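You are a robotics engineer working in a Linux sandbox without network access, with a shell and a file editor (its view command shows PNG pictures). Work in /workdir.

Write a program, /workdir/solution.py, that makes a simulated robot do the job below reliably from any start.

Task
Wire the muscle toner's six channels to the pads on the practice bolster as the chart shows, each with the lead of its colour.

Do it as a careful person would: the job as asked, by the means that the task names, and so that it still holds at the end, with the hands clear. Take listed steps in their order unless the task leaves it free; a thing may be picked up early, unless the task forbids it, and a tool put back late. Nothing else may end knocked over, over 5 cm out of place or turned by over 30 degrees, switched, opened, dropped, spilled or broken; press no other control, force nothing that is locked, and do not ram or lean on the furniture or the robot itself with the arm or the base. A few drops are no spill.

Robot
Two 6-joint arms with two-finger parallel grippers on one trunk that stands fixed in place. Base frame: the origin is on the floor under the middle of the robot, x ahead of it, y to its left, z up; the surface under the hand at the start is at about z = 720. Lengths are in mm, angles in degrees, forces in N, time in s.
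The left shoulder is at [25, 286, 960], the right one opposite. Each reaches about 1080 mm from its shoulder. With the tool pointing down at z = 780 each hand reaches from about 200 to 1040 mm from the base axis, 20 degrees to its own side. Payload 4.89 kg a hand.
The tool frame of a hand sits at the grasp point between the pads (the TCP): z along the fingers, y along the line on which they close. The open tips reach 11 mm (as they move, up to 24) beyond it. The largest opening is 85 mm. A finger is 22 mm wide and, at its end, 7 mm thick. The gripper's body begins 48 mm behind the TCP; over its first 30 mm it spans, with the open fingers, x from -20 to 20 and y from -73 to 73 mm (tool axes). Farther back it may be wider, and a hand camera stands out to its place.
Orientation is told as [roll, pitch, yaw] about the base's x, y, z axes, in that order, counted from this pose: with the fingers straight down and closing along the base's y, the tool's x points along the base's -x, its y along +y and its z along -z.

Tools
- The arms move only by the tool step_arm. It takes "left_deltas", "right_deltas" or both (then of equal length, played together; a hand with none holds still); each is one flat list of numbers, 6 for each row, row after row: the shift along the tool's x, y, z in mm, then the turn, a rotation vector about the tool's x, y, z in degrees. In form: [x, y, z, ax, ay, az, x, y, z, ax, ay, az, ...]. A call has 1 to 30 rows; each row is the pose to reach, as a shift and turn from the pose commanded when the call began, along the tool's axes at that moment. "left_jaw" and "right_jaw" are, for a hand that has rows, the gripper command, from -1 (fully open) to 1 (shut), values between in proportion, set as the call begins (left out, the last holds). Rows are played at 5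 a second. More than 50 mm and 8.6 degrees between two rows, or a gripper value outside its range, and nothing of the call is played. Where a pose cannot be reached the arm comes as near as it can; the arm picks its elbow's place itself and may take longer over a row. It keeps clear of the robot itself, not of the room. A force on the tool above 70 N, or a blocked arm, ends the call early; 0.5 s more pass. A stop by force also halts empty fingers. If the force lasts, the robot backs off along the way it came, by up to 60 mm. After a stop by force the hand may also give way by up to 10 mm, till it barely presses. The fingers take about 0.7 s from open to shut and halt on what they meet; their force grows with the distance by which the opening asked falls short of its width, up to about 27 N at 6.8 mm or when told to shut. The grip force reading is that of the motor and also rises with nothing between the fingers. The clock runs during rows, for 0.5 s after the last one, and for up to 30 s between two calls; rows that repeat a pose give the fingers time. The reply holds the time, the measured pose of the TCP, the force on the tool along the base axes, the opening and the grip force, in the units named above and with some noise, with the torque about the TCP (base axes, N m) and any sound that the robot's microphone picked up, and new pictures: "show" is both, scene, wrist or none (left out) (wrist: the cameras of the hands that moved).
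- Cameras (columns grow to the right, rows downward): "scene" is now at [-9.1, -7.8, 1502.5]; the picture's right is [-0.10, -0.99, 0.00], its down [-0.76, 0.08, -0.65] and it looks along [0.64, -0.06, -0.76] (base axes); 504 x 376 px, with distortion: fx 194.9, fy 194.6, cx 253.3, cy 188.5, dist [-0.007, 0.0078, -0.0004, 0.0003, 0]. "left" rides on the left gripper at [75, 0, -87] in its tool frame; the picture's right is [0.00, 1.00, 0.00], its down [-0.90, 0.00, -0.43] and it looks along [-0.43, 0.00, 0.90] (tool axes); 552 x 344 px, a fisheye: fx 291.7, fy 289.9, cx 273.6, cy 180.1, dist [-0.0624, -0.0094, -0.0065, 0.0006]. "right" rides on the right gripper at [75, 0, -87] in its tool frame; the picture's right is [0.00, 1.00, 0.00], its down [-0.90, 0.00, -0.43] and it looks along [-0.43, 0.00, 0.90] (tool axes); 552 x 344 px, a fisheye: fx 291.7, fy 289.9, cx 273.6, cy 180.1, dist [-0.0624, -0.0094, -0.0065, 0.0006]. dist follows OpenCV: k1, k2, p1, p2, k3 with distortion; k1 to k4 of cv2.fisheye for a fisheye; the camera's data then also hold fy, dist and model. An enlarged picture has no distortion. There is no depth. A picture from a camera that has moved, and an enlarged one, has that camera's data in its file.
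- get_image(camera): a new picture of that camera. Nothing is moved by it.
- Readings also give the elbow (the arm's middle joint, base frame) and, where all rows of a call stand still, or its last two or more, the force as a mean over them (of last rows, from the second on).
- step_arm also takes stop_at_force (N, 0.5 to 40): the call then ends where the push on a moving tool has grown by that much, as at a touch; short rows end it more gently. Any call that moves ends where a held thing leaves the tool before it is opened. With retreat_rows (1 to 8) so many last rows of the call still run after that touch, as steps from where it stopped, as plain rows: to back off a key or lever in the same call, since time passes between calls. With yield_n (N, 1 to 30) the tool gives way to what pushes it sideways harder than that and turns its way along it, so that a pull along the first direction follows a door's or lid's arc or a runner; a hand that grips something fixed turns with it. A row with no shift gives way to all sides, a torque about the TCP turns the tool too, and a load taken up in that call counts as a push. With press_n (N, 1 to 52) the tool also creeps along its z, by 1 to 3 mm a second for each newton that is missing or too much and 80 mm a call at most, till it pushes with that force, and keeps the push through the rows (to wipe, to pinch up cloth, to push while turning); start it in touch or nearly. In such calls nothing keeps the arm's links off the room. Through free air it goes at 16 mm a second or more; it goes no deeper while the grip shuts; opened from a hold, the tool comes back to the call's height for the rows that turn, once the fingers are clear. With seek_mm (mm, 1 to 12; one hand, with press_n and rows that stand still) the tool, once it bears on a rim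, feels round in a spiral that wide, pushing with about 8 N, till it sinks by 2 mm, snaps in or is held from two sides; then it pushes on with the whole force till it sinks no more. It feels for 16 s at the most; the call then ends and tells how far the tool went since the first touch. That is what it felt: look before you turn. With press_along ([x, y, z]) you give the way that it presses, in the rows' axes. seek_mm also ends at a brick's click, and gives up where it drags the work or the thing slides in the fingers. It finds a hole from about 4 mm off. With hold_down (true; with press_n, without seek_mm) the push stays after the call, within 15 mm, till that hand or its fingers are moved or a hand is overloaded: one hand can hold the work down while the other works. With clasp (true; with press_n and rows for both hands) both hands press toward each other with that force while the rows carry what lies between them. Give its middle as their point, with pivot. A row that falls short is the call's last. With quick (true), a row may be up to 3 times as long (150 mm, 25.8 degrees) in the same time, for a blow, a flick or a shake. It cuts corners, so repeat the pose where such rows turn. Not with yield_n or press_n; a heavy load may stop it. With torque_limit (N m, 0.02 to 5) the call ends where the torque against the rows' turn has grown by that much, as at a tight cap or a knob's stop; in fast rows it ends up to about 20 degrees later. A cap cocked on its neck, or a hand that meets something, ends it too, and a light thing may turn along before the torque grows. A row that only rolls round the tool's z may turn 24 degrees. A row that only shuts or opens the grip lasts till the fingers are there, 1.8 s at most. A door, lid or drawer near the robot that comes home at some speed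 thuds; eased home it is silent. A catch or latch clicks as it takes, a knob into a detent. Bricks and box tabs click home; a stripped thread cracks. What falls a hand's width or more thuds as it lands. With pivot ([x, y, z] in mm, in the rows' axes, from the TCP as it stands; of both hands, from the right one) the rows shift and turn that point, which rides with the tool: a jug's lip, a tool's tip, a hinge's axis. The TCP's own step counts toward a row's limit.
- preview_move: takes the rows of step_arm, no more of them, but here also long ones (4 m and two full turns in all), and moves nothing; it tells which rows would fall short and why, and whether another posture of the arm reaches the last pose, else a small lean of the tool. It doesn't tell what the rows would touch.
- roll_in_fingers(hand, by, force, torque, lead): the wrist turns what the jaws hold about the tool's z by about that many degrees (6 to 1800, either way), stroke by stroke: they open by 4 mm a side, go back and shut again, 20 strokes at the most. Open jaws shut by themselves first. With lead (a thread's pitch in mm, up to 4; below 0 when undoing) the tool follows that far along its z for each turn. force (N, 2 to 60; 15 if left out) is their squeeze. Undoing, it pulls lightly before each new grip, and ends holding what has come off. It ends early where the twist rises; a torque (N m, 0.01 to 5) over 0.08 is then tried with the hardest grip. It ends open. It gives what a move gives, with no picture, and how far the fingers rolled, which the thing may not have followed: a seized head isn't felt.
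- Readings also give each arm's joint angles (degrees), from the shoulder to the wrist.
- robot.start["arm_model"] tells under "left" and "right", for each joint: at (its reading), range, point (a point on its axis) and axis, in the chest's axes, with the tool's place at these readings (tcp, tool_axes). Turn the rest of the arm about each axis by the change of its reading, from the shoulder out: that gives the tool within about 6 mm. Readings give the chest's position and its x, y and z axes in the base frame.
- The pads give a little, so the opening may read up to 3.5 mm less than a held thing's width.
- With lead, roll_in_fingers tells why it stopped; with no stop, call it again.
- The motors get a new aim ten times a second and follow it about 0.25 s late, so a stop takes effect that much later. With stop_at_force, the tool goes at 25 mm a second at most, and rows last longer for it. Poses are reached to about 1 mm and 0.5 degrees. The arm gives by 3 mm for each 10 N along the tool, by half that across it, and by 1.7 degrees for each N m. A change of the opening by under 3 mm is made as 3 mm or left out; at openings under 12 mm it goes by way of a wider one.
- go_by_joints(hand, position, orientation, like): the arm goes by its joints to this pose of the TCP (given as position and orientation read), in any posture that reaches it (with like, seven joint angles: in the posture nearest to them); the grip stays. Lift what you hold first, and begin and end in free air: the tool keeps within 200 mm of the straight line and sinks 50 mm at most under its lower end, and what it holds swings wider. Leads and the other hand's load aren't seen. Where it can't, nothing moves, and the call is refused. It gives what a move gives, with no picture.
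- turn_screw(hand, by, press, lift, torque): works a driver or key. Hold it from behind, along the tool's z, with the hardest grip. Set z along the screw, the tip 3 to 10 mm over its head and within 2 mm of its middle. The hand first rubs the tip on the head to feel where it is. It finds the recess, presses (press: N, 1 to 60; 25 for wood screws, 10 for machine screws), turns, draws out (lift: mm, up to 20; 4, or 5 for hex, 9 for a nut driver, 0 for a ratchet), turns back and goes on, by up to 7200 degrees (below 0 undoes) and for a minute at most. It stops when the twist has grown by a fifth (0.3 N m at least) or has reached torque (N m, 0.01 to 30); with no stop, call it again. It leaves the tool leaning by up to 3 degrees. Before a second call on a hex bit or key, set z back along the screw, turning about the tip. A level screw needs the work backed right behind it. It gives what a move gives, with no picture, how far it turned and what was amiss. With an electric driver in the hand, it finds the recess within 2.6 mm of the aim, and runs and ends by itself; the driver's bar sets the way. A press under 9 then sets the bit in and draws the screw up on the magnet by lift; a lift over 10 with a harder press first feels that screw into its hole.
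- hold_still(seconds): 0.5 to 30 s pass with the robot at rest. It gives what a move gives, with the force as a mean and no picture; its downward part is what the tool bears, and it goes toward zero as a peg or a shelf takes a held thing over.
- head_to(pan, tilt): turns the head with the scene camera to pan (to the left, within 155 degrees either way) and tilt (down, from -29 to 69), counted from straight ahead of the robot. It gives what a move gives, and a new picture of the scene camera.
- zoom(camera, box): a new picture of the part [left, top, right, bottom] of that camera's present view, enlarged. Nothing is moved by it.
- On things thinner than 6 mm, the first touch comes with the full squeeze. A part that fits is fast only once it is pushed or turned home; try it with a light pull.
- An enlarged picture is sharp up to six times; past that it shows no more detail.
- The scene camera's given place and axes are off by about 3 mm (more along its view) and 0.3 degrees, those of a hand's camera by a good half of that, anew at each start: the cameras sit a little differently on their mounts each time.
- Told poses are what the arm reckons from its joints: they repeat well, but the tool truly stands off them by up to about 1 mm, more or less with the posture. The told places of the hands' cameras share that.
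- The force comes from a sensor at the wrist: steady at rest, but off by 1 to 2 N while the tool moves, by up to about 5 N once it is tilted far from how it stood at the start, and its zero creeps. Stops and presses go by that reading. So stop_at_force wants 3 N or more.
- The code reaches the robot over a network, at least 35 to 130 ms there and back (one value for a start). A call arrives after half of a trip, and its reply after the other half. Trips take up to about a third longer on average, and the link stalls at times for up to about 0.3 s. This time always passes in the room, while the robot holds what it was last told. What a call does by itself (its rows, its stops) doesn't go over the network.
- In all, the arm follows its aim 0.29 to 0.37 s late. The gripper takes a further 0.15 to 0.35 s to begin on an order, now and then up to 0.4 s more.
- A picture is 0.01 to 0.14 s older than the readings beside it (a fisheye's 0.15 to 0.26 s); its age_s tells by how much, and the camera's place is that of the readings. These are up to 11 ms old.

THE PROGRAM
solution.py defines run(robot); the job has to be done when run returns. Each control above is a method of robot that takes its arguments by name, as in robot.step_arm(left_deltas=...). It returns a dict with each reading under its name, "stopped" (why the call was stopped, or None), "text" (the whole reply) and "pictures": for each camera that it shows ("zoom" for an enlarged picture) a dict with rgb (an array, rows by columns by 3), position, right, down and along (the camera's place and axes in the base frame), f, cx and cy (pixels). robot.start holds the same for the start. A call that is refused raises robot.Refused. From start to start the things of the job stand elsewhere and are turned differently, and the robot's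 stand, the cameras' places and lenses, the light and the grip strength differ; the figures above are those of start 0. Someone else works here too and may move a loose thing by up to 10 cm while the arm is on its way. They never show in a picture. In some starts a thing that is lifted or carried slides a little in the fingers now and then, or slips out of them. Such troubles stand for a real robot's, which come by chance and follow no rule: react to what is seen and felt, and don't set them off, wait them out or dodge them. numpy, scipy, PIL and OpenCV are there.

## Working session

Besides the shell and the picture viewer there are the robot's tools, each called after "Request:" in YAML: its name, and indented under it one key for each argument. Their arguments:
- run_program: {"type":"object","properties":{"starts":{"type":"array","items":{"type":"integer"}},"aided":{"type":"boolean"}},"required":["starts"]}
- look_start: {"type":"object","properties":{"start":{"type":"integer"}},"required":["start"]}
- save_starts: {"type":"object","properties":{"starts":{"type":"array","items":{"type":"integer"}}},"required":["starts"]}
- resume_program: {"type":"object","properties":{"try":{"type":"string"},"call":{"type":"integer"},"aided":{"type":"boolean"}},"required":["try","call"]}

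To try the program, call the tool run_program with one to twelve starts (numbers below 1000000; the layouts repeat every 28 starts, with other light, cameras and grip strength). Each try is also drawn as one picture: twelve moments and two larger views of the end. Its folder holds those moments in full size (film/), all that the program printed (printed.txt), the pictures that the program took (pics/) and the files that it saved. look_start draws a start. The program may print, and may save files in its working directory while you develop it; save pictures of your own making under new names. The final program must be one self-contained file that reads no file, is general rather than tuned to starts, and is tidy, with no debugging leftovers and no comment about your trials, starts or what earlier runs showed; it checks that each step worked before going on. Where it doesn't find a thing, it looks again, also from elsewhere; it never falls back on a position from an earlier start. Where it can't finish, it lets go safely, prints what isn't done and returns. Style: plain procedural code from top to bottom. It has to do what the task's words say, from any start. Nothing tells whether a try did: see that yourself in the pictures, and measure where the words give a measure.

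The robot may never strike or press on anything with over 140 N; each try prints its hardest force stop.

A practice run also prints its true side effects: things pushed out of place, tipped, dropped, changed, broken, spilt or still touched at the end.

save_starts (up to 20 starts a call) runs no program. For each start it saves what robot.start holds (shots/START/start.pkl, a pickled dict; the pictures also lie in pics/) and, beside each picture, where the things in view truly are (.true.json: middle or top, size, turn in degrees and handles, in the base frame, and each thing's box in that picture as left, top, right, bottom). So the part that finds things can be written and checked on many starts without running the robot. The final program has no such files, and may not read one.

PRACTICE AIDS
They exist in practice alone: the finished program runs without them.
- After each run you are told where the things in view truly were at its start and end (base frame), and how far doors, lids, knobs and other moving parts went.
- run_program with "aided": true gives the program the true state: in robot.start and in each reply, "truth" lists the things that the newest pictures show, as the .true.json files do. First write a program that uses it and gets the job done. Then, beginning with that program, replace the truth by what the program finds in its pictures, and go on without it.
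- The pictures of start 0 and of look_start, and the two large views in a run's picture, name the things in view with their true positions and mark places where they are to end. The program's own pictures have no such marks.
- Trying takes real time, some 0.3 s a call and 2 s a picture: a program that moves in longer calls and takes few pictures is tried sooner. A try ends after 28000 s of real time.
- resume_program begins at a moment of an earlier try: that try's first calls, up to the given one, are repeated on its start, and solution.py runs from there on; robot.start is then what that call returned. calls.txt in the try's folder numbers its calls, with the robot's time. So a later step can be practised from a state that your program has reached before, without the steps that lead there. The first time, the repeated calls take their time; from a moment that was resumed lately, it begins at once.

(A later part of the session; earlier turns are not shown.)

Request:
run_program:
  starts: [1,2,3,4,5,6,7,8]

```text
start 1: the program ran to its end; ended at 418 s after 289 calls; force stops 2, the hardest at 70 N; side effects: none; picture: runs/015_start1/film.png
truly, at the start (base frame, mm): red toner lead middle [706.0, -300.0, 723.0]; red toner plug middle [561.0, -153.0, 726.0], turned 47.0 degrees; red toner plug middle [602.0, -216.0, 726.0], turned 40.0 degrees; blue toner lead middle [563.0, -345.0, 723.0]; blue toner plug middle [501.0, -157.0, 726.0], turned 20.0 degrees; blue toner plug middle [502.0, -221.0, 726.0], turned 20.0 degrees; yellow toner lead middle [783.0, -280.0, 722.0]; yellow toner plug middle [642.0, -138.0, 726.0], turned 46.0 degrees; yellow toner plug middle [669.0, -194.0, 726.0], turned 47.0 degrees; green toner lead middle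 [719.0, -449.0, 722.0]; green toner plug middle [554.0, -334.0, 726.0], turned 58.0 degrees; green toner plug middle [594.0, -384.0, 726.0], turned 58.0 degrees; purple toner lead middle [753.0, -306.0, 728.0]; purple toner plug middle [613.0, -161.0, 726.0], turned 43.0 degrees; purple toner plug middle [646.0, -215.0, 726.0], turned 44.0 degrees; orange toner lead middle [807.0, -384.0, 727.0]
truly, at the end (base frame, mm): red toner lead middle [773.0, 297.0, 733.0]; red toner plug middle [673.0, 135.0, 731.0], turned 30.0 degrees; blue toner lead middle [766.0, 374.0, 720.0]; yellow toner lead middle [721.0, -186.0, 722.0]; yellow toner plug middle [786.0, 24.0, 726.0], turned -21.0 degrees; yellow toner plug middle [569.0, -106.0, 726.0], turned 46.0 degrees; green toner lead middle [720.0, -445.0, 722.0]; green toner plug middle [554.0, -333.0, 726.0], turned 61.0 degrees; green toner plug middle [600.0, -368.0, 726.0], turned 58.0 degrees; purple toner lead middle [618.0, 244.0, 709.0]; purple toner plug middle [575.0, 49.0, 726.0], turned 8.0 degrees; orange toner lead middle [605.0, -30.0, 743.0]; orange toner plug middle [498.0, -293.0, 726.0], turned -14.0 degrees; orange toner plug middle [734.0, 207.0, 727.0], turned 127.0 degrees
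 -130.4 stops so far: 2, the hardest at 70 N
392 close yellow [568.9, -120.6, 136.0, 8.7]
394 move right [556.7, -108.8, 858.2] off [-0.7, -0.6, 0.1] [0.1, 0.0, 136.2] F [0.2, 0.1, -0.3] w 23.9 j7 -117.4 stops so far: 2, the hardest at 70 N
395 move right [556.7, -108.8, 808.2] off [0.7, 0.7, 0.0] [-0.2, -0.2, 135.8] F [-0.1, 0.4, 0.0] w 23.9 j7 -117.1 stops so far: 2, the hardest at 70 N
395 close yellow [568.6, -120.9, 136.0, 7.9]
397 move right [570.8, -123.0, 763.2] off [-0.2, -0.0, 0.1] [-0.2, -0.2, 136.4] F [-0.3, 0.5, 0.2] w 23.9 j7 -119.4 stops so far: 2, the hardest at 70 N
398 move right [570.8, -123.0, 748.7] off [0.2, -0.1, 0.5] [0.2, 0.1, 135.9] F [0.1, 1.0, 1.2] w 23.9 j7 -118.7 stops so far: 2, the hardest at 70 N
400 shift right [0.0, 0.0, 0.0] at [571.3, -122.7, 749.8] F [0.7, 1.1, 3.0] w 16.4 stops so far: 2, the hardest at 70 N
402 shift right [-0.0, -0.0, -10.0] at [571.4, -121.8, 747.7] F [0.2, 0.8, 1.9] w 16.9 stops so far: 2, the hardest at 70 N | stopped in row 4 (right hand): the force on the tool changed
403 shift right [0.0, 0.0, 1.8] at [570.3, -123.2, 748.7] F [0.6, 1.3, 0.4] w 16.4 stops so far: 2, the hardest at 70 N
404 shift right [0.0, 0.0, 0.0] at [570.4, -123.2, 749.2] F [0.3, 1.2, 0.2] w 12.5 stops so far: 2, the hardest at 70 N
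404 PICK right yellow raised 4.5 width 12.5 offset [-2.9, -0.0, 23.2]
406 move right [570.4, -123.2, 809.2] off [-0.2, 0.0, -9.5] [0.3, 0.1, 135.8] F [-0.3, 0.4, -0.9] w 12.0 j7 -118.7 stops so far: 2, the hardest at 70 N | stopped in row 3 (right hand): the held thing left the tool;
406 TROUBLE yellow a hand was held up on its way
408 shift left [0.0, 0.0, 0.0] at [725.6, 11.5, 846.5] F [0.4, -0.4, -0.5] w 23.9 stops so far: 2, the hardest at 70 N
410 shift right [0.0, 0.0, 0.0] at [570.3, -123.1, 800.0] F [0.2, 0.3, -0.5] w 23.9 stops so far: 2, the hardest at 70 N
411 move left [737.7, -1.2, 944.9] off [-0.6, 0.0, 0.3] [-0.4, -10.1, 135.9] F [0.0, 0.1, -1.1] w 23.9 j7 159.6 stops so far: 2, the hardest at 70 N
411 move right [570.4, -122.7, 900.0] off [0.1, -0.5, 0.2] [0.1, 0.1, 135.8] F [0.2, 0.5, -0.1] w 23.9 j7 -118.7 stops so far: 2, the hardest at 70 N
417 move left [430.0, 440.0, 980.0] off [0.4, 0.2, 1.6] [0.0, 0.1, -45.2] F [0.0, -0.1, -0.1] w 23.9 j7 -69.4 stops so far: 2, the hardest at 70 N
417 move right [430.0, -500.0, 980.0] off [0.3, 0.3, 0.1] [0.3, -0.2, 60.1] F [0.8, 0.7, -0.1] w 23.9 j7 -93.2 stops so far: 2, the hardest at 70 N
417 plugs orange [503.8, -290.2, -104.0, 8.5]

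start 2: the program ran to its end; ended at 305 s after 188 calls; force stops 0; side effects: none; picture: runs/015_start2/film.png
truly, at the start (base frame, mm): red toner lead middle [737.0, -153.0, 723.0]; red toner plug middle [596.0, -12.0, 726.0], turned 45.0 degrees; red toner plug middle [624.0, -66.0, 726.0], turned 46.0 degrees; blue toner lead middle [713.0, -257.0, 725.0]; blue toner plug middle [568.0, -135.0, 726.0], turned -137.0 degrees; blue toner plug middle [586.0, -176.0, 726.0], turned -124.0 degrees; yellow toner lead middle [825.0, -161.0, 722.0]; yellow toner plug middle [676.0, -25.0, 726.0], turned 51.0 degrees; yellow toner plug middle [708.0, -80.0, 726.0], turned 51.0 degrees; green toner lead middle [617.0, -257.0, 722.0]; green toner plug middle [485.0, -105.0, 726.0], turned 51.0 degrees; green toner plug middle [518.0, -159.0, 726.0], turned 51.0 degrees; purple toner lead middle [791.0, -195.0, 723.0]; purple toner plug middle [653.0, -54.0, 726.0], turned 53.0 degrees; purple toner plug middle [676.0, -105.0, 726.0], turned 46.0 degrees; orange toner lead middle [725.0, -253.0, 723.0]
truly, at the end (base frame, mm): red toner lead middle [808.0, 372.0, 733.0]; red toner plug middle [1031.0, 505.0, 756.0], turned -137.0 degrees; red toner plug middle [613.0, 138.0, 729.0], turned 162.0 degrees; blue toner lead middle [815.0, 439.0, 729.0]; blue toner plug middle [999.0, 477.0, 756.0], turned 43.0 degrees; blue toner plug middle [825.0, 284.0, 726.0], turned -43.0 degrees; yellow toner lead middle [799.0, -81.0, 733.0]; yellow toner plug middle [757.0, 127.0, 797.0], turned 15.0 degrees; yellow toner plug middle [651.0, -42.0, 726.0], turned 43.0 degrees; green toner lead middle [757.0, 442.0, 721.0]; green toner plug middle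 [937.0, 417.0, 756.0], turned -137.0 degrees; green toner plug middle [811.0, 295.0, 726.0], turned 173.0 degrees; purple toner lead middle [692.0, 74.0, 744.0]; purple toner plug middle [735.0, 316.0, 726.0], turned -24.0 degrees; purple toner plug middle [526.0, -80.0, 726.0], turned 112.0 degrees; orange toner lead middle [657.0, 214.0, 733.0]
 0.2] w 24.0 
266 move left [430.0, 440.0, 980.0] off [-0.5, 0.0, -2.6] [0.5, -0.4, -45.2] F [1.1, -0.4, 0.0] w 24.0 j7 -69.7 
266 move right [430.0, -500.0, 980.0] off [-1.2, 0.3, -1.0] [-0.3, -0.4, 60.0] F [0.1, -0.6, -0.1] w 24.0 j7 -93.3 
266 plugs yellow [712.0, -83.4, 140.0, 8.3] [677.2, -31.8, 140.0, 7.8]
266 plugs purple [550.0, -83.4, -176.0, 8.6]
266 plugs orange
274 move left [682.0, -35.9, 859.8] off [-2.1, -0.8, 1.1] [-0.1, -9.7, 139.9] F [-0.1, 0.6, -0.2] w 24.0 j7 167.2 
276 move left [682.0, -35.9, 809.8] off [1.1, 0.8, -0.1] [0.3, -10.1, 139.9] F [0.1, 0.1, 0.6] w 24.0 j7 166.9 
276 close yellow [712.6, -76.2, 140.0, 9.0] [679.0, -25.8, 140.0, 7.5]
278 move left [683.8, -29.9, 764.8] off [-0.2, 0.2, -0.1] [-0.4, -10.0, 140.0] F [-0.2, 0.3, 0.2] w 24.0 j7 166.8 
279 move left [683.8, -29.9, 750.3] off [-0.2, -0.0, 0.1] [0.3, -10.1, 139.9] F [0.1, 0.1, 0.4] w 24.0 j7 166.5 
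281 shift left [0.0, 0.0, 0.0] at [683.5, -29.8, 750.5] F [-0.1, 0.0, 0.4] w 16.0 
282 shift left [-0.0, -0.0, -10.0] at [683.9, -29.9, 744.9] F [-0.3, 0.3, 1.1] w 16.0 stopped in row 4 (left hand): the force on the tool changed 
283 shift left [0.0, 0.0, 1.8] at [683.7, -29.8, 747.0] F [0.2, 0.3, 0.3] w 16.0 
285 shift left [0.0, 0.0, 0.0] at [683.7, -29.8, 747.0] F [0.0, 0.5, 0.0] w 12.5 
285 PICK left yellow raised 0.14 width 12.5 offset [-2.4, -0.0, 21.6]
287 move left [683.7, -29.8, 807.0] off [-0.4, -0.1, -0.3] [0.3, -10.1, 139.9] F [-0.3, 0.0, -0.8] w 12.5 j7 166.6 
289 move left [764.3, 121.0, 846.0] off [0.1, -0.6, 0.6] [0.3, -10.1, 139.9] F [-1.0, -0.8, -0.9] w 12.5 j7 154.5 
292 move right [699.0, -72.5, 858.2] off [-0.7, -0.6, -0.9] [-0.1, 0.1, 139.9] F [-0.1, -0.4, 0.5] w 24.0 j7 -122.0 
294 move right [699.0, -72.5, 808.2] off [0.1, 0.5, 0.1] [0.1, 0.1, 139.9] F [-0.4, 0.1, 0.5] w 24.0 j7 -121.9 
294 close yellow
294 TROUBLE yellow the yellow plug is not where it was
296 shift left [0.0, 0.0, 0.0] at [764.3, 120.5, 846.3] F [-0.7, -0.3, -0.2] w 24.0 
298 move left [778.1, 109.6, 944.7] off [-0.3, 0.3, -0.3] [0.2, -10.0, 139.9] F [-0.5, -0.3, -0.4] w 24.0 j7 155.0 
298 move right [699.0, -72.0, 908.4] off [0.4, 0.1, 0.2] [0.0, 0.1, 139.9] F [0.2, -1.4, -0.5] w 24.0 j7 -121.9 
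304 move left [430.0, 440.0, 980.0] off [0.1, -0.6, 1.9] [-0.3, 0.2, -45.0] F [0.6, -0.7, 0.4] w 24.0 j7 -69.1 
304 move right [430.0, -500.0, 980.0] off [-0.6, 0.6, 0.4] [-0.2, 0.2, 59.9] F [0.3, -0.5, -0.2] w 24.0 j7 -92.7 
304 plugs purple [532.8, -83.8, -156.0, 8.7]
304 plugs orange

start 3: the program ran to its end; ended at 269 s after 186 calls; force stops 1, the hardest at 70 N; side effects: none; picture: runs/015_start3/film.png
truly, at the start (base frame, mm): red toner lead middle [802.0, -453.0, 723.0]; red toner plug middle [642.0, -334.0, 726.0], turned 52.0 degrees; red toner plug middle [678.0, -383.0, 726.0], turned 58.0 degrees; blue toner lead middle [755.0, -476.0, 724.0]; blue toner plug middle [565.0, -411.0, 726.0], turned 69.0 degrees; blue toner plug middle [618.0, -441.0, 727.0], turned 65.0 degrees; yellow toner lead middle [866.0, -331.0, 724.0]; yellow toner plug middle [683.0, -255.0, 726.0], turned 72.0 degrees; yellow toner plug middle [734.0, -293.0, 726.0], turned 72.0 degrees; green toner lead middle [634.0, -417.0, 722.0]; green toner plug middle [486.0, -282.0, 726.0], turned 51.0 degrees; green toner plug middle [517.0, -336.0, 726.0], turned 51.0 degrees; purple toner lead middle [702.0, -275.0, 723.0]; purple toner plug middle [551.0, -147.0, 726.0], turned 53.0 degrees; purple toner plug middle [586.0, -200.0, 726.0], turned 53.0 degrees; orange toner lead middle [727.0, -384.0, 724.0]
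truly, at the end (base frame, mm): red toner lead middle [802.0, -453.0, 723.0]; red toner plug middle [639.0, -337.0, 726.0], turned 54.0 degrees; red toner plug middle [677.0, -383.0, 726.0], turned 58.0 degrees; blue toner lead middle [757.0, -468.0, 722.0]; blue toner plug middle [565.0, -409.0, 726.0], turned 76.0 degrees; blue toner plug middle [619.0, -438.0, 726.0], turned 78.0 degrees; yellow toner lead middle [866.0, -331.0, 724.0]; yellow toner plug middle [683.0, -255.0, 726.0], turned 72.0 degrees; yellow toner plug middle [734.0, -293.0, 726.0], turned 72.0 degrees; green toner lead middle [721.0, 257.0, 723.0]; green toner plug middle [918.0, 226.0, 756.0], turned -136.0 degrees; green toner plug middle [712.0, 70.0, 726.0], turned 165.0 degrees; purple toner lead middle [650.0, 182.0, 725.0]; purple toner plug middle [886.0, 198.0, 756.0], turned -137.0 degrees; purple toner plug middle [582.0, -56.0, 729.0], turned 0.0 degrees; orange toner lead middle [755.0, -323.0, 726.0]
row 4 (right hand): the force on the tool changed
254 START right purple 3.0 depth 0.03 F -0.3 0.0
254 hole 0.8 3.6 contrast 0.14
255 shift right [-3.4, 3.6, -0.0] at [602.3, -47.8, 802.8] F [0.2, 0.4, 0.0] w 12.5 stops so far: 1, the hardest at 70 N
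255 TROUBLE purple the purple plug does not go into the bolster
257 shift right [0.0, 0.0, 0.0] at [602.2, -47.7, 802.8] F [0.0, 0.2, 0.1] w 23.9 stops so far: 1, the hardest at 70 N
259 move left [768.9, 10.7, 897.6] off [-0.9, -0.2, -1.2] [-30.2, -0.1, -46.7] F [1.0, 0.8, 0.0] w 0.0 j7 -37.3 stops so far: 1, the hardest at 70 N
259 move right [602.7, -48.0, 902.8] off [-0.5, -0.1, 0.1] [-0.1, 0.2, -46.8] F [-0.1, 0.1, 0.0] w 23.9 j7 69.4 stops so far: 1, the hardest at 70 N
262 move left [430.0, 440.0, 980.0] off [0.7, -0.3, 1.1] [0.2, 0.0, -45.2] F [0.1, -1.3, -0.4] w 0.0 j7 -69.3 stops so far: 1, the hardest at 70 N
262 move right [430.0, -500.0, 980.0] off [-0.9, 0.4, 1.3] [-0.1, 0.2, 59.9] F [0.1, 0.1, 0.2] w 23.9 j7 -92.7 stops so far: 1, the hardest at 70 N
262 plugs red [646.4, -337.2, 144.0, 8.7] [684.8, -382.8, 148.0, 8.5]
262 plugs blue [574.4, -409.2, 168.0, 7.9] [627.2, -438.0, 168.0, 7.8]
262 plugs yellow [741.2, -292.8, 164.0, 8.5] [690.8, -254.4, 164.0, 8.4]
262 TROUBLE blue the left hand cannot reach a place
265 move left [430.0, 440.0, 980.0] off [-0.1, -0.1, 0.3] [0.2, 0.0, -44.7] F [0.2, -0.8, 0.4] w 0.0 j7 -68.9 stops so far: 1, the hardest at 70 N
265 move right [430.0, -500.0, 980.0] off [0.1, 0.5, -0.7] [0.0, 0.2, 59.9] F [-0.1, 0.2, 0.1] w 23.9 j7 -92.6 stops so far: 1, the hardest at 70 N
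265 plugs red [645.4, -337.0, 144.0, 8.7] [683.8, -382.6, 148.0, 8.5]
265 plugs yellow [689.8, -254.2, 164.0, 8.6] [741.4, -292.6, 164.0, 8.5]
265 TROUBLE red the left hand cannot reach a place
267 move left [430.0, 440.0, 980.0] off [-0.1, -0.2, 0.2] [-0.4, 0.1, -45.1] F [0.3, -0.4, -0.4] w 0.0 j7 -69.4 stops so far: 1, the hardest at 70 N
267 move right [430.0, -500.0, 980.0] off [0.1, -0.1, 0.4] [-0.3, -0.5, 59.8] F [0.1, 0.5, 0.4] w 23.9 j7 -93.1 stops so far: 1, the hardest at 70 N
267 plugs yellow [739.2, -291.8, 164.0, 8.5] [691.2, -254.6, 164.0, 8.4]
267 TROUBLE yellow the left hand cannot reach a place
269 move left [430.0, 440.0, 980.0] off [0.4, 0.6, 0.1] [0.0, -0.3, -45.0] F [0.4, -0.4, 0.1] w 0.0 j7 -69.6 stops so far: 1, the hardest at 70 N
269 move right [430.0, -500.0, 980.0] off [0.2, -0.5, 0.4] [0.0, 0.2, 60.4] F [0.1, 0.4, 0.1] w 23.9 j7 -93.2 stops so far: 1, the hardest at 70 N

start 4: the program ran to its end; ended at 283 s after 186 calls; force stops 0; side effects: bolster is still touched; picture: runs/015_start4/film.png
truly, at the start (base frame, mm): red toner lead middle [680.0, -199.0, 722.0]; red toner plug middle [532.0, -63.0, 726.0], turned 50.0 degrees; red toner plug middle [564.0, -118.0, 726.0], turned 50.0 degrees; blue toner lead middle [535.0, -320.0, 712.0]; blue toner plug middle [478.0, -129.0, 726.0], turned 17.0 degrees; blue toner plug middle [476.0, -192.0, 726.0], turned 17.0 degrees; yellow toner lead middle [854.0, -279.0, 725.0]; yellow toner plug middle [720.0, -132.0, 726.0], turned 48.0 degrees; yellow toner plug middle [745.0, -184.0, 726.0], turned 43.0 degrees; green toner lead middle [679.0, -388.0, 722.0]; green toner plug middle [545.0, -238.0, 726.0], turned 44.0 degrees; green toner plug middle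 [572.0, -296.0, 726.0], turned 44.0 degrees; purple toner lead middle [832.0, -272.0, 722.0]; purple toner plug middle [676.0, -147.0, 726.0], turned 49.0 degrees; purple toner plug middle [710.0, -197.0, 726.0], turned 52.0 degrees; orange toner lead middle [728.0, -165.0, 724.0]
truly, at the end (base frame, mm): red toner lead middle [680.0, -198.0, 722.0]; red toner plug middle [529.0, -65.0, 726.0], turned 54.0 degrees; red toner plug middle [564.0, -118.0, 726.0], turned 50.0 degrees; blue toner lead middle [547.0, -184.0, 726.0]; blue toner plug middle [486.0, 5.0, 727.0], turned 39.0 degrees; blue toner plug middle [416.0, -94.0, 726.0], turned 35.0 degrees; yellow toner lead middle [854.0, -279.0, 725.0]; yellow toner plug middle [720.0, -131.0, 726.0], turned 48.0 degrees; yellow toner plug middle [745.0, -184.0, 726.0], turned 43.0 degrees; green toner lead middle [754.0, 367.0, 717.0]; green toner plug middle [952.0, 330.0, 756.0], turned -134.0 degrees; green toner plug middle [772.0, 197.0, 727.0], turned -156.0 degrees; purple toner lead middle [832.0, -272.0, 722.0]; purple toner plug middle [676.0, -147.0, 726.0], turned 49.0 degrees; purple toner plug middle [711.0, -196.0, 726.0], turned 54.0 degrees; orange toner lead middle [694.0, 264.0, 735.0]
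 [0.2, 0.1, 0.3] [-30.1, -0.1, -46.4] F [-1.3, -1.3, -1.1] w 0.0 j7 -46.7 
257 shift left [-0.0, -0.0, -30.0] at [838.6, 143.1, 810.6] F [-1.8, -1.5, -0.3] w 0.0 stopped in row 6 (left hand): the force on the tool changed 
259 shift left [0.0, 0.0, 0.0] at [840.2, 143.6, 808.9] F [0.1, -0.1, 31.5] w 0.0 
262 move right [711.6, 124.4, 794.4] off [0.3, -0.1, -0.4] [0.0, 0.0, -46.3] F [-0.3, 0.3, 0.4] w 12.3 j7 77.0 
262 grip right front 1.1 aside 1.2 wide 12.2
262 hole 0.2 2.4 contrast 0.46
264 shift right [3.8, -6.3, 0.4] at [715.6, 117.8, 794.3] F [-1.3, 1.4, 0.2] w 12.3 
265 shift right [11.0, -11.6, 0.0] at [717.2, 116.8, 795.1] F [0.1, -1.1, 2.1] w 12.0 stopped in row 3 (right hand): the force on the tool changed
265 START right orange 0.0 depth -2.04 F 0.87 2.1
265 hole 0.6 1.2 contrast 0.22
266 shift right [-3.4, 3.6, -0.0] at [712.6, 121.2, 793.7] F [0.0, -0.3, -0.2] w 12.0 
267 shift right [1.5, -2.0, 2.6] at [714.3, 119.0, 796.5] F [-0.1, 0.4, -0.8] w 12.0 
269 shift right [11.0, -11.6, 0.0] at [719.8, 113.8, 795.7] F [3.4, -1.0, -1.6] w 12.0 stopped in row 5 (right hand): the force on the tool changed
269 START right orange 1.0 depth 3.83 F 3.07 -1.6
270 shift right [1.4, -1.4, 0.0] at [719.7, 114.1, 795.5] F [-2.2, 0.7, -1.7] w 12.0 
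270    push 2.02 gone -0.29
271 shift right [1.4, -1.4, 0.0] at [720.1, 113.5, 795.7] F [-2.5, 4.0, -3.6] w 12.0 
271    push 4.62 gone 0.42
272 shift right [1.4, -1.4, 0.0] at [720.5, 113.1, 795.7] F [-5.0, 5.5, -1.9] w 12.0 
272    push 7.43 gone 0.99
274 shift right [1.4, -1.4, 0.0] at [721.0, 112.6, 795.7] F [-8.0, 7.7, -1.7] w 12.0 
274    push 11.09 gone 1.7
275 shift right [1.4, -1.4, 0.0] at [721.3, 112.2, 795.8] F [-11.3, 7.5, -1.1] w 12.0 
275    push 13.22 gone 2.19
276 shift right [1.4, -1.4, 0.0] at [721.7, 111.3, 795.9] F [-12.3, 11.3, -1.6] w 12.0 
276    push 16.67 gone 3.12
277 shift right [1.4, -1.4, 0.0] at [722.2, 110.8, 795.9] F [-14.7, 14.2, -1.2] w 12.0 
277    push 20.42 gone 3.83
278 shift right [1.4, -1.4, 0.0] at [725.1, 108.0, 795.5] F [-11.2, 10.7, -2.0] w 12.0 heard: snap
278    push 15.47 gone 7.86
278 HOME right bolster 23.0 1.0 hardest 20.42 gone 7.86
279 shift right [-4.8, 5.1, -0.0] at [725.0, 108.1, 795.3] F [1.3, 1.5, -3.9] w 12.0 
281 shift right [0.0, 0.0, 0.0] at [724.8, 108.1, 796.6] F [-0.3, 0.4, -0.4] w 23.9 
283 move right [725.1, 108.2, 880.3] off [-0.7, -0.2, -0.1] [0.0, 0.0, -46.2] F [-0.1, 0.0, -0.3] w 23.9 j7 75.6 
283 TROUBLE orange the left hand cannot reach a place

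start 5: the program ran to its end; ended at 467 s after 306 calls; force stops 2, the hardest at 70 N; side effects: none; picture: runs/015_start5/film.png
truly, at the start (base frame, mm): red toner lead middle [716.0, -264.0, 722.0]; red toner plug middle [582.0, -114.0, 726.0], turned 45.0 degrees; red toner plug middle [609.0, -171.0, 726.0], turned 45.0 degrees; blue toner lead middle [661.0, -310.0, 723.0]; blue toner plug middle [522.0, -169.0, 726.0], turned 41.0 degrees; blue toner plug middle [547.0, -222.0, 726.0], turned 48.0 degrees; yellow toner lead middle [825.0, -215.0, 724.0]; yellow toner plug middle [682.0, -75.0, 726.0], turned -137.0 degrees; yellow toner plug middle [711.0, -131.0, 726.0], turned -127.0 degrees; green toner lead middle [569.0, -325.0, 722.0]; green toner plug middle [436.0, -174.0, 726.0], turned 44.0 degrees; green toner plug middle [463.0, -232.0, 726.0], turned 44.0 degrees; purple toner lead middle [758.0, -219.0, 722.0]; purple toner plug middle [613.0, -85.0, 726.0], turned 46.0 degrees; purple toner plug middle [640.0, -135.0, 726.0], turned 52.0 degrees; orange toner lead middle [685.0, -296.0, 723.0]
truly, at the end (base frame, mm): red toner lead middle [716.0, -259.0, 722.0]; red toner plug middle [582.0, -107.0, 726.0], turned 48.0 degrees; red toner plug middle [609.0, -169.0, 726.0], turned 44.0 degrees; blue toner lead middle [807.0, 379.0, 737.0]; blue toner plug middle [989.0, 429.0, 757.0], turned -141.0 degrees; blue toner plug middle [804.0, 250.0, 794.0], turned 170.0 degrees; yellow toner lead middle [807.0, -117.0, 727.0]; yellow toner plug middle [756.0, 76.0, 759.0], turned -162.0 degrees; yellow toner plug middle [664.0, -86.0, 726.0], turned -97.0 degrees; green toner lead middle [732.0, 416.0,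 721.0]; green toner plug middle [923.0, 374.0, 756.0], turned -142.0 degrees; green toner plug middle [723.0, 241.0, 726.0], turned 159.0 degrees; purple toner lead middle [757.0, -117.0, 732.0]; purple toner plug middle [687.0, 72.0, 800.0], turned 22.0 degrees; purple toner plug middle [599.0, -102.0, 726.0], turned 63.0 degrees; orange toner lead middle [668.0, 362.0, 711.0]
[841.8, 339.1, 776.1] F [0.1, 0.4, -0.5] w 12.5 stops so far: 2, the hardest at 70 N
446 shift left [0.0, 0.1, 2.5] at [841.9, 339.8, 778.6] F [-0.2, 0.3, -0.8] w 12.5 stops so far: 2, the hardest at 70 N
447 shift left [-0.0, -0.7, -0.0] at [841.8, 339.0, 778.5] F [0.0, 0.4, -1.1] w 12.5 stops so far: 2, the hardest at 70 N
449 shift left [9.8, -12.7, 0.0] at [844.8, 335.3, 778.7] F [-1.4, 1.1, 1.7] w 12.5 stops so far: 2, the hardest at 70 N | stopped in row 4 (left hand): the force on the tool changed 
449 START left orange 1.0 depth 0.76 F -1.73 1.7
449 hole 1.0 -0.8 contrast 0.56
450 shift left [-3.1, 4.0, -0.0] at [841.6, 339.4, 778.0] F [0.1, 0.5, -0.9] w 12.5 stops so far: 2, the hardest at 70 N
451 shift left [-0.0, -1.4, -0.1] at [841.8, 337.8, 777.9] F [-0.5, 0.3, -0.7] w 12.5 stops so far: 2, the hardest at 70 N
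453 shift left [9.8, -12.7, 0.0] at [843.9, 335.5, 778.2] F [-0.8, 1.5, -0.7] w 12.5 stops so far: 2, the hardest at 70 N | stopped in row 4 (left hand): the force on the tool changed 
453 START left orange 2.0 depth -0.6 F -1.68 -0.7
453 hole -1.0 0.6 contrast 0.78
454 shift left [-3.1, 4.0, -0.0] at [840.7, 339.1, 778.1] F [-0.6, 0.2, -0.7] w 12.5 stops so far: 2, the hardest at 70 N
455 shift left [1.6, 0.2, 0.7] at [842.6, 339.1, 778.7] F [-0.2, 0.8, -0.8] w 12.5 stops so far: 2, the hardest at 70 N
456 shift left [9.8, -12.7, 0.0] at [845.8, 334.7, 779.8] F [-0.5, 0.3, -0.4] w 12.5 stops so far: 2, the hardest at 70 N | stopped in row 4 (left hand): the force on the tool changed 
456 START left orange 3.0 depth 1.87 F -0.54 -0.4
456 hole 1.0 -1.8 contrast 0.12
458 shift left [-3.1, 4.0, -0.0] at [841.9, 339.7, 779.0] F [0.1, 0.3, -0.7] w 12.5 stops so far: 2, the hardest at 70 N
458 TROUBLE orange the orange plug does not go into the toner
460 shift left [0.0, 0.0, 0.0] at [841.9, 339.5, 779.0] F [0.2, 0.6, -0.7] w 23.9 stops so far: 2, the hardest at 70 N
462 shift right [0.0, 0.0, 0.0] at [653.2, 173.6, 874.0] F [-0.5, -0.2, 1.0] w 23.9 heard: thud | stops so far: 2, the hardest at 70 N
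463 move left [831.8, 353.4, 877.5] off [0.0, -0.4, 0.1] [-0.3, -9.9, -52.2] F [-0.6, 0.8, -0.5] w 23.9 j7 -59.6 stops so far: 2, the hardest at 70 N
467 move left [430.0, 440.0, 980.0] off [0.0, 0.0, -0.5] [0.4, -0.2, -45.3] F [-0.2, 0.2, -0.3] w 23.9 j7 -69.7 stops so far: 2, the hardest at 70 N
467 move right [430.0, -500.0, 980.0] off [-0.9, 0.4, -1.1] [-0.1, -0.4, 60.1] F [-0.2, -0.4, 1.1] w 23.9 j7 -93.3 stops so far: 2, the hardest at 70 N

start 6: the program ran to its end; ended at 185 s after 127 calls; force stops 0; side effects: none; picture: runs/015_start6/film.png
truly, at the start (base frame, mm): red toner lead middle [781.0, -330.0, 722.0]; red toner plug middle [642.0, -185.0, 726.0], turned 47.0 degrees; red toner plug middle [671.0, -241.0, 726.0], turned 47.0 degrees; blue toner lead middle [724.0, -381.0, 722.0]; blue toner plug middle [578.0, -242.0, 726.0], turned 49.0 degrees; blue toner plug middle [610.0, -297.0, 726.0], turned 49.0 degrees; yellow toner lead middle [821.0, -203.0, 722.0]; yellow toner plug middle [662.0, -79.0, 726.0], turned 55.0 degrees; yellow toner plug middle [699.0, -131.0, 726.0], turned 55.0 degrees; green toner lead middle [577.0, -276.0, 722.0]; green toner plug middle [433.0, -148.0, 726.0], turned 75.0 degrees; green toner plug middle [485.0, -184.0, 726.0], turned 75.0 degrees; purple toner lead middle [675.0, -175.0, 722.0]; purple toner plug middle [532.0, -32.0, 726.0], turned 48.0 degrees; purple toner plug middle [563.0, -88.0, 726.0], turned 48.0 degrees; orange toner lead middle [682.0, -279.0, 722.0]
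truly, at the end (base frame, mm): red toner lead middle [781.0, -329.0, 723.0]; red toner plug middle [642.0, -185.0, 726.0], turned 47.0 degrees; red toner plug middle [671.0, -239.0, 726.0], turned 47.0 degrees; blue toner lead middle [794.0, 301.0, 741.0]; blue toner plug middle [779.0, 257.0, 787.0], turned -140.0 degrees; yellow toner lead middle [821.0, -203.0, 722.0]; yellow toner plug middle [662.0, -79.0, 726.0], turned 55.0 degrees; yellow toner plug middle [699.0, -131.0, 726.0], turned 55.0 degrees; green toner lead middle [627.0, 82.0, 773.0]; green toner plug middle [526.0, 33.0, 726.0], turned -128.0 degrees; green toner plug middle [550.0, -30.0, 735.0], turned -54.0 degrees; purple toner lead middle [677.0, -172.0, 722.0]; purple toner plug middle [552.0, -11.0, 726.0], turned 38.0 degrees; purple toner plug middle [568.0, -82.0, 726.0], turned 41.0 degrees; orange toner lead middle [684.0, -273.0, 722.0]; orange toner plug middle [557.0, -118.0, 726.0], turned 37.0 degrees
-5.6, 6.0, -0.0] at [772.9, 251.5, 807.4] F [-2.1, 3.2, 0.7] w 12.0 
153 shift right [0.0, 0.0, 0.0] at [772.7, 251.5, 807.2] F [-0.2, -0.7, 0.0] w 24.1 
154 move right [751.5, 231.2, 887.1] off [1.6, -0.9, -0.1] [20.0, 0.1, -47.2] F [-0.5, -1.2, -0.1] w 24.1 j7 82.0 
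156 move left [826.5, 239.0, 903.6] off [-3.3, -2.7, -15.0] [-30.1, 0.1, -46.9] F [0.1, -2.7, 0.4] w 0.0 j7 -53.1 
161 move left [430.0, 440.0, 980.0] off [0.9, -0.1, 0.6] [-0.3, 0.3, -45.0] F [0.0, -0.8, -0.6] w 0.0 j7 -69.1 
161 move right [430.0, -500.0, 980.0] off [0.5, -1.1, 0.9] [-0.1, -0.1, 60.0] F [-0.6, 0.2, 0.1] w 24.1 j7 -93.1 
161 plugs red [676.8, -245.0, 140.0, 8.5] [648.0, -188.6, 140.0, 8.4]
161 plugs yellow [705.6, -134.6, 144.0, 7.4] [668.4, -83.0, 144.0, 7.1]
161 plugs purple [576.0, -86.6, 128.0, 8.7] [555.6, -11.0, -48.0, 5.9]
161 plugs orange [562.8, -121.4, 128.0, 6.9] [585.6, -180.2, 136.0, 6.3]
168 move left [566.7, -126.4, 859.8] off [0.3, 0.1, 1.0] [0.2, -9.9, 128.3] F [0.2, -1.4, -0.5] w 24.1 j7 166.0 
170 move left [566.7, -126.4, 809.8] off [0.3, 0.2, 0.3] [0.3, -9.9, 127.6] F [1.0, -1.6, 0.5] w 24.1 j7 165.4 
170 close orange [583.5, -179.1, 136.0, 8.5]
172 move left [588.0, -183.5, 809.8] off [0.1, -0.1, -0.2] [0.3, -9.9, 132.5] F [1.1, -1.6, -0.3] w 24.1 j7 172.2 
172 close orange [647.6, -236.1, -44.0, 6.9] [620.3, -208.8, 132.0, 5.1]
174 move left [624.5, -213.5, 809.8] off [0.7, 0.1, 0.0] [-0.1, -10.2, 132.1] F [0.6, -1.6, -0.1] w 24.1 j7 171.8 
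174 close orange [584.3, -179.0, 136.0, 6.2] [634.7, -227.3, 144.0, 5.1]
176 move left [639.8, -231.0, 764.8] off [-0.5, 0.2, 0.4] [2.0, -9.7, 132.5] F [0.7, -2.0, 0.5] w 24.1 j7 171.9 
177 move left [639.8, -231.0, 750.3] off [0.5, 0.0, 0.3] [2.0, -9.7, 132.5] F [0.2, -1.9, 1.1] w 24.1 j7 171.9 
178 shift left [0.0, 0.0, 0.0] at [640.5, -231.2, 750.4] F [0.2, -2.3, 1.8] w 16.0 
180 shift left [-0.0, -0.0, -10.0] at [640.5, -231.2, 750.4] F [-0.2, -1.7, 1.8] w 16.0 stopped in row 3 (left hand): the force on the tool changed 
180 shift left [0.0, 0.0, 1.8] at [640.5, -231.0, 751.3] F [0.2, -2.2, 0.2] w 16.0 
182 shift left [0.0, 0.0, 0.0] at [640.4, -231.0, 752.2] F [0.3, -2.0, 0.3] w 0.0 
182 PICK left orange raised 5.64 width 0.0 offset [-2.1, 0.0, 27.0]
184 shift left [0.0, 0.0, 0.0] at [640.4, -231.0, 752.3] F [0.3, -2.0, 0.2] w 22.1 
185 move left [640.4, -231.0, 822.2] off [-1.1, 0.0, 0.2] [2.0, -9.7, 132.5] F [0.5, -1.9, 0.1] w 22.1 j7 171.9 
185 TROUBLE orange the orange plug did not come between the fingers

start 7: the program ran to its end; ended at 478 s after 305 calls; force stops 2, the hardest at 70 N; side effects: none; picture: runs/015_start7/film.png
truly, at the start (base frame, mm): red toner lead middle [679.0, -149.0, 722.0]; red toner plug middle [558.0, 11.0, 726.0], turned 35.0 degrees; red toner plug middle [576.0, -50.0, 726.0], turned 35.0 degrees; blue toner lead middle [690.0, -283.0, 723.0]; blue toner plug middle [565.0, -133.0, 726.0], turned 36.0 degrees; blue toner plug middle [582.0, -183.0, 726.0], turned 44.0 degrees; yellow toner lead middle [811.0, -188.0, 724.0]; yellow toner plug middle [682.0, -24.0, 726.0], turned 43.0 degrees; yellow toner plug middle [727.0, -92.0, 726.0], turned 25.0 degrees; green toner lead middle [598.0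, -263.0, 722.0]; green toner plug middle [493.0, -91.0, 726.0], turned 34.0 degrees; green toner plug middle [509.0, -153.0, 726.0], turned 34.0 degrees; purple toner lead middle [764.0, -173.0, 722.0]; purple toner plug middle [619.0, -37.0, 726.0], turned 41.0 degrees; purple toner plug middle [649.0, -89.0, 726.0], turned 50.0 degrees; orange toner lead middle [755.0, -293.0, 723.0]
truly, at the end (base frame, mm): red toner lead middle [830.0, 454.0, 735.0]; red toner plug middle [1038.0, 497.0, 756.0], turned -136.0 degrees; red toner plug middle [757.0, 242.0, 728.0], turned 154.0 degrees; blue toner lead middle [804.0, 490.0, 716.0]; blue toner plug middle [1006.0, 467.0, 756.0], turned -137.0 degrees; blue toner plug middle [800.0, 313.0, 726.0], turned -151.0 degrees; yellow toner lead middle [749.0, 361.0, 741.0]; yellow toner plug middle [975.0, 438.0, 756.0], turned -136.0 degrees; yellow toner plug middle [683.0, 143.0, 776.0], turned -135.0 degrees; green toner lead middle [749.0, 453.0, 708.0]; green toner plug middle [944.0, 408.0, 756.0], turned -137.0 degrees; green toner plug middle [753.0, 283.0, 726.0], turned -156.0 degrees; purple toner lead middle [690.0, 322.0, 738.0]; purple toner plug middle [912.0, 379.0, 756.0], turned -136.0 degrees; purple toner plug middle [652.0, 109.0, 776.0], turned -135.0 degrees; orange toner lead middle [432.0, 50.0, 650.0]
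left hand): the force on the tool changed 
456 shift left [0.0, 0.0, 0.0] at [793.3, 182.5, 808.1] F [2.0, 4.2, 33.0] w 0.0 stops so far: 1, the hardest at 70 N
458 move right [665.5, 159.0, 794.3] off [0.2, 0.3, 0.1] [0.0, 0.1, -44.2] F [-0.2, -0.8, 0.2] w 12.0 j7 78.7 stops so far: 1, the hardest at 70 N
458 grip right front -1.9 aside -0.35 wide 11.7
458 hole -0.4 -1.8 contrast 0.54
460 shift right [4.7, -4.0, -0.1] at [670.2, 155.1, 794.0] F [-0.6, -0.4, 0.3] w 12.0 stops so far: 1, the hardest at 70 N
462 shift right [11.5, -11.2, 0.0] at [678.2, 147.9, 794.9] F [2.2, -0.8, 0.1] w 12.0 stops so far: 1, the hardest at 70 N | stopped in row 5 (right hand): the force on the tool changed
462 START right yellow 0.0 depth 6.79 F 2.13 0.1
463 shift right [1.4, -1.4, 0.0] at [678.1, 147.6, 794.9] F [-2.1, 1.6, 1.6] w 12.0 stops so far: 1, the hardest at 70 N
463    push 2.62 gone 0.14
464 shift right [1.4, -1.4, 0.0] at [678.2, 147.6, 795.1] F [-3.3, -0.5, 2.5] w 12.0 stops so far: 2, the hardest at 70 N | stopped in row 2 (left hand): the force on the tool passed i
464    push 2.02 gone 0.21
465 shift right [1.4, -1.4, 0.0] at [678.3, 147.6, 795.1] F [-6.0, 1.1, 3.2] w 12.0 stops so far: 2, the hardest at 70 N
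465    push 5.07 gone 0.28
466 shift right [1.4, -1.4, 0.0] at [678.3, 147.4, 795.2] F [-7.6, 5.7, 3.0] w 12.0 stops so far: 2, the hardest at 70 N
466    push 9.42 gone 0.42
467 shift right [1.4, -1.4, 0.0] at [680.2, 145.8, 795.1] F [-8.4, 3.7, 3.5] w 12.0 heard: snap | stops so far: 2, the hardest at 70 N
467    push 8.6 gone 2.9
467 HOME right bolster 69.0 1.0 hardest 9.42 gone 2.9
468 shift right [-2.8, 2.7, -0.0] at [680.1, 145.9, 794.9] F [-0.7, -0.2, 2.5] w 12.0 stops so far: 2, the hardest at 70 N
470 shift right [0.0, 0.0, 0.0] at [680.2, 145.7, 794.2] F [-0.3, -0.9, 0.6] w 23.9 stops so far: 2, the hardest at 70 N
472 move right [680.2, 145.8, 879.9] off [-0.3, 0.1, 0.4] [0.0, 0.1, -44.2] F [0.0, -0.8, -0.2] w 23.9 j7 77.4 stops so far: 2, the hardest at 70 N
473 move left [809.1, 198.8, 904.1] off [-0.5, -0.5, -1.7] [-29.8, 0.0, -44.3] F [1.9, -0.3, 1.1] w 0.0 j7 -48.2 stops so far: 2, the hardest at 70 N
478 move left [430.0, 440.0, 980.0] off [0.4, -0.5, 0.4] [-0.1, 0.1, -45.0] F [0.8, -0.4, 0.1] w 0.0 j7 -69.1 stops so far: 2, the hardest at 70 N
478 move right [430.0, -500.0, 980.0] off [-0.1, -0.2, -0.5] [0.2, -0.1, 59.9] F [0.1, -0.5, 0.2] w 23.9 j7 -92.9 stops so far: 2, the hardest at 70 N
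478 plugs orange [616.2, -104.8, 0.0, 8.4]

start 8: the program ran to its end; ended at 435 s after 282 calls; force stops 1, the hardest at 70 N; side effects: none; picture: runs/015_start8/film.png
truly, at the start (base frame, mm): red toner lead middle [704.0, -281.0, 724.0]; red toner plug middle [548.0, -149.0, 726.0], turned 51.0 degrees; red toner plug middle [588.0, -210.0, 726.0], turned 42.0 degrees; blue toner lead middle [684.0, -409.0, 724.0]; blue toner plug middle [548.0, -265.0, 726.0], turned 49.0 degrees; blue toner plug middle [568.0, -322.0, 726.0], turned 49.0 degrees; yellow toner lead middle [819.0, -325.0, 724.0]; yellow toner plug middle [692.0, -186.0, 726.0], turned 74.0 degrees; yellow toner plug middle [744.0, -223.0, 726.0], turned 74.0 degrees; green toner lead middle [602.0, -345.0, 723.0]; green toner plug middle [456.0, -209.0, 726.0], turned 46.0 degrees; green toner plug middle [486.0, -262.0, 726.0], turned 47.0 degrees; purple toner lead middle [713.0, -322.0, 723.0]; purple toner plug middle [616.0, -137.0, 726.0], turned 39.0 degrees; purple toner plug middle [654.0, -214.0, 727.0], turned 5.0 degrees; orange toner lead middle [703.0, -379.0, 723.0]
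truly, at the end (base frame, mm): red toner lead middle [787.0, 320.0, 733.0]; red toner plug middle [708.0, 118.0, 776.0], turned -136.0 degrees; blue toner lead middle [565.0, 229.0, 716.0]; blue toner plug middle [501.0, 86.0, 727.0], turned -6.0 degrees; blue toner plug middle [516.0, 87.0, 726.0], turned -7.0 degrees; yellow toner lead middle [834.0, -219.0, 724.0]; yellow toner plug middle [792.0, -36.0, 726.0], turned 46.0 degrees; yellow toner plug middle [730.0, -180.0, 726.0], turned 110.0 degrees; green toner lead middle [703.0, 292.0, 729.0]; green toner plug middle [740.0, 150.0, 776.0], turned -135.0 degrees; purple toner lead middle [670.0, 199.0, 743.0]; purple toner plug middle [610.0, 21.0, 776.0], turned -136.0 degrees; orange toner lead middle [650.0, -27.0, 746.0]; orange toner plug middle [603.0, 217.0, 729.0], turned 12.0 degrees; orange toner plug middle [564.0, -255.0, 726.0], turned 162.0 degrees; practice bolster middle [728.0, 64.0, 754.0], turned -135.0 degrees
t [430.0, 440.0, 980.0] off [-0.1, -0.2, -0.9] [-0.2, -0.1, -44.7] F [-0.7, 0.5, -1.5] w 0.0 j7 -69.1 stops so far: 1, the hardest at 70 N
406 move right [430.0, -500.0, 980.0] off [1.4, -0.6, -0.3] [-0.1, -0.4, 60.2] F [0.2, 0.2, 0.2] w 23.9 j7 -93.4 stops so far: 1, the hardest at 70 N
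406 plugs blue
406 plugs yellow [695.4, -187.8, 172.0, 8.5] [748.2, -220.2, 164.0, 6.8]
412 move left [701.6, -188.7, 809.8] off [-1.3, -0.2, -0.4] [-0.3, -9.8, 171.9] F [-0.3, 1.1, -2.0] w 23.9 j7 -154.7 stops so far: 1, the hardest at 70 N
413 move left [701.6, -188.7, 809.8] off [-0.3, 0.2, -0.7] [0.3, -10.2, 171.8] F [-0.4, 0.6, -1.3] w 23.9 j7 -155.0 stops so far: 1, the hardest at 70 N
413 close yellow [690.9, -183.2, 172.0, 9.1] [749.0, -216.1, 160.0, 7.9]
415 move left [697.1, -184.1, 764.8] off [0.2, -0.4, 0.8] [-0.2, -10.0, 171.9] F [-0.2, 1.0, -1.5] w 23.9 j7 -154.9 stops so far: 1, the hardest at 70 N
416 move left [697.1, -184.1, 750.3] off [0.3, -0.0, -0.7] [-0.2, -10.0, 172.4] F [-0.5, 1.2, -1.0] w 23.9 j7 -154.4 stops so far: 1, the hardest at 70 N
419 shift left [0.0, 0.0, 0.0] at [696.3, -184.2, 748.5] F [-0.8, 1.4, -1.2] w 16.0 stops so far: 1, the hardest at 70 N
421 shift left [-0.0, -0.0, -10.0] at [696.4, -184.3, 745.6] F [-0.7, 1.4, -0.5] w 16.0 stops so far: 1, the hardest at 70 N | stopped in row 4 (left hand): the force on the tool changed 
422 shift left [0.0, 0.0, 1.8] at [696.3, -184.3, 747.6] F [-0.5, 1.3, -0.9] w 16.0 stops so far: 1, the hardest at 70 N
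424 shift left [0.0, 0.0, 0.0] at [696.3, -184.2, 747.7] F [-0.4, 1.4, -0.9] w 12.4 stops so far: 1, the hardest at 70 N
424 PICK left yellow raised 0.84 width 12.4 offset [-1.8, -0.0, 21.5]
425 move left [696.3, -184.2, 807.7] off [0.3, 0.3, -0.4] [-0.2, -10.1, 172.4] F [-0.6, 1.3, -1.9] w 12.4 j7 -154.4 stops so far: 1, the hardest at 70 N
427 move left [800.4, -15.8, 846.0] off [0.1, -0.2, -0.5] [-0.2, -10.1, 172.4] F [-0.5, 0.5, -1.4] w 12.4 j7 -166.9 stops so far: 1, the hardest at 70 N
431 move right [731.9, -215.5, 858.2] off [0.0, 0.5, -0.4] [0.1, -0.1, 164.0] F [-0.3, -0.1, 0.5] w 23.9 j7 -158.0 stops so far: 1, the hardest at 70 N
432 move right [731.9, -215.5, 808.2] off [0.2, -0.5, -0.2] [0.1, 0.1, 164.0] F [-0.1, 0.0, 0.8] w 23.9 j7 -158.1 stops so far: 1, the hardest at 70 N
432 close yellow
432 TROUBLE yellow the yellow plug is not where it was
435 shift left [0.0, 0.0, 0.0] at [800.5, -15.9, 845.5] F [-0.8, 0.7, -1.4] w 23.9 heard: thud | stops so far: 1, the hardest at 70 N
```

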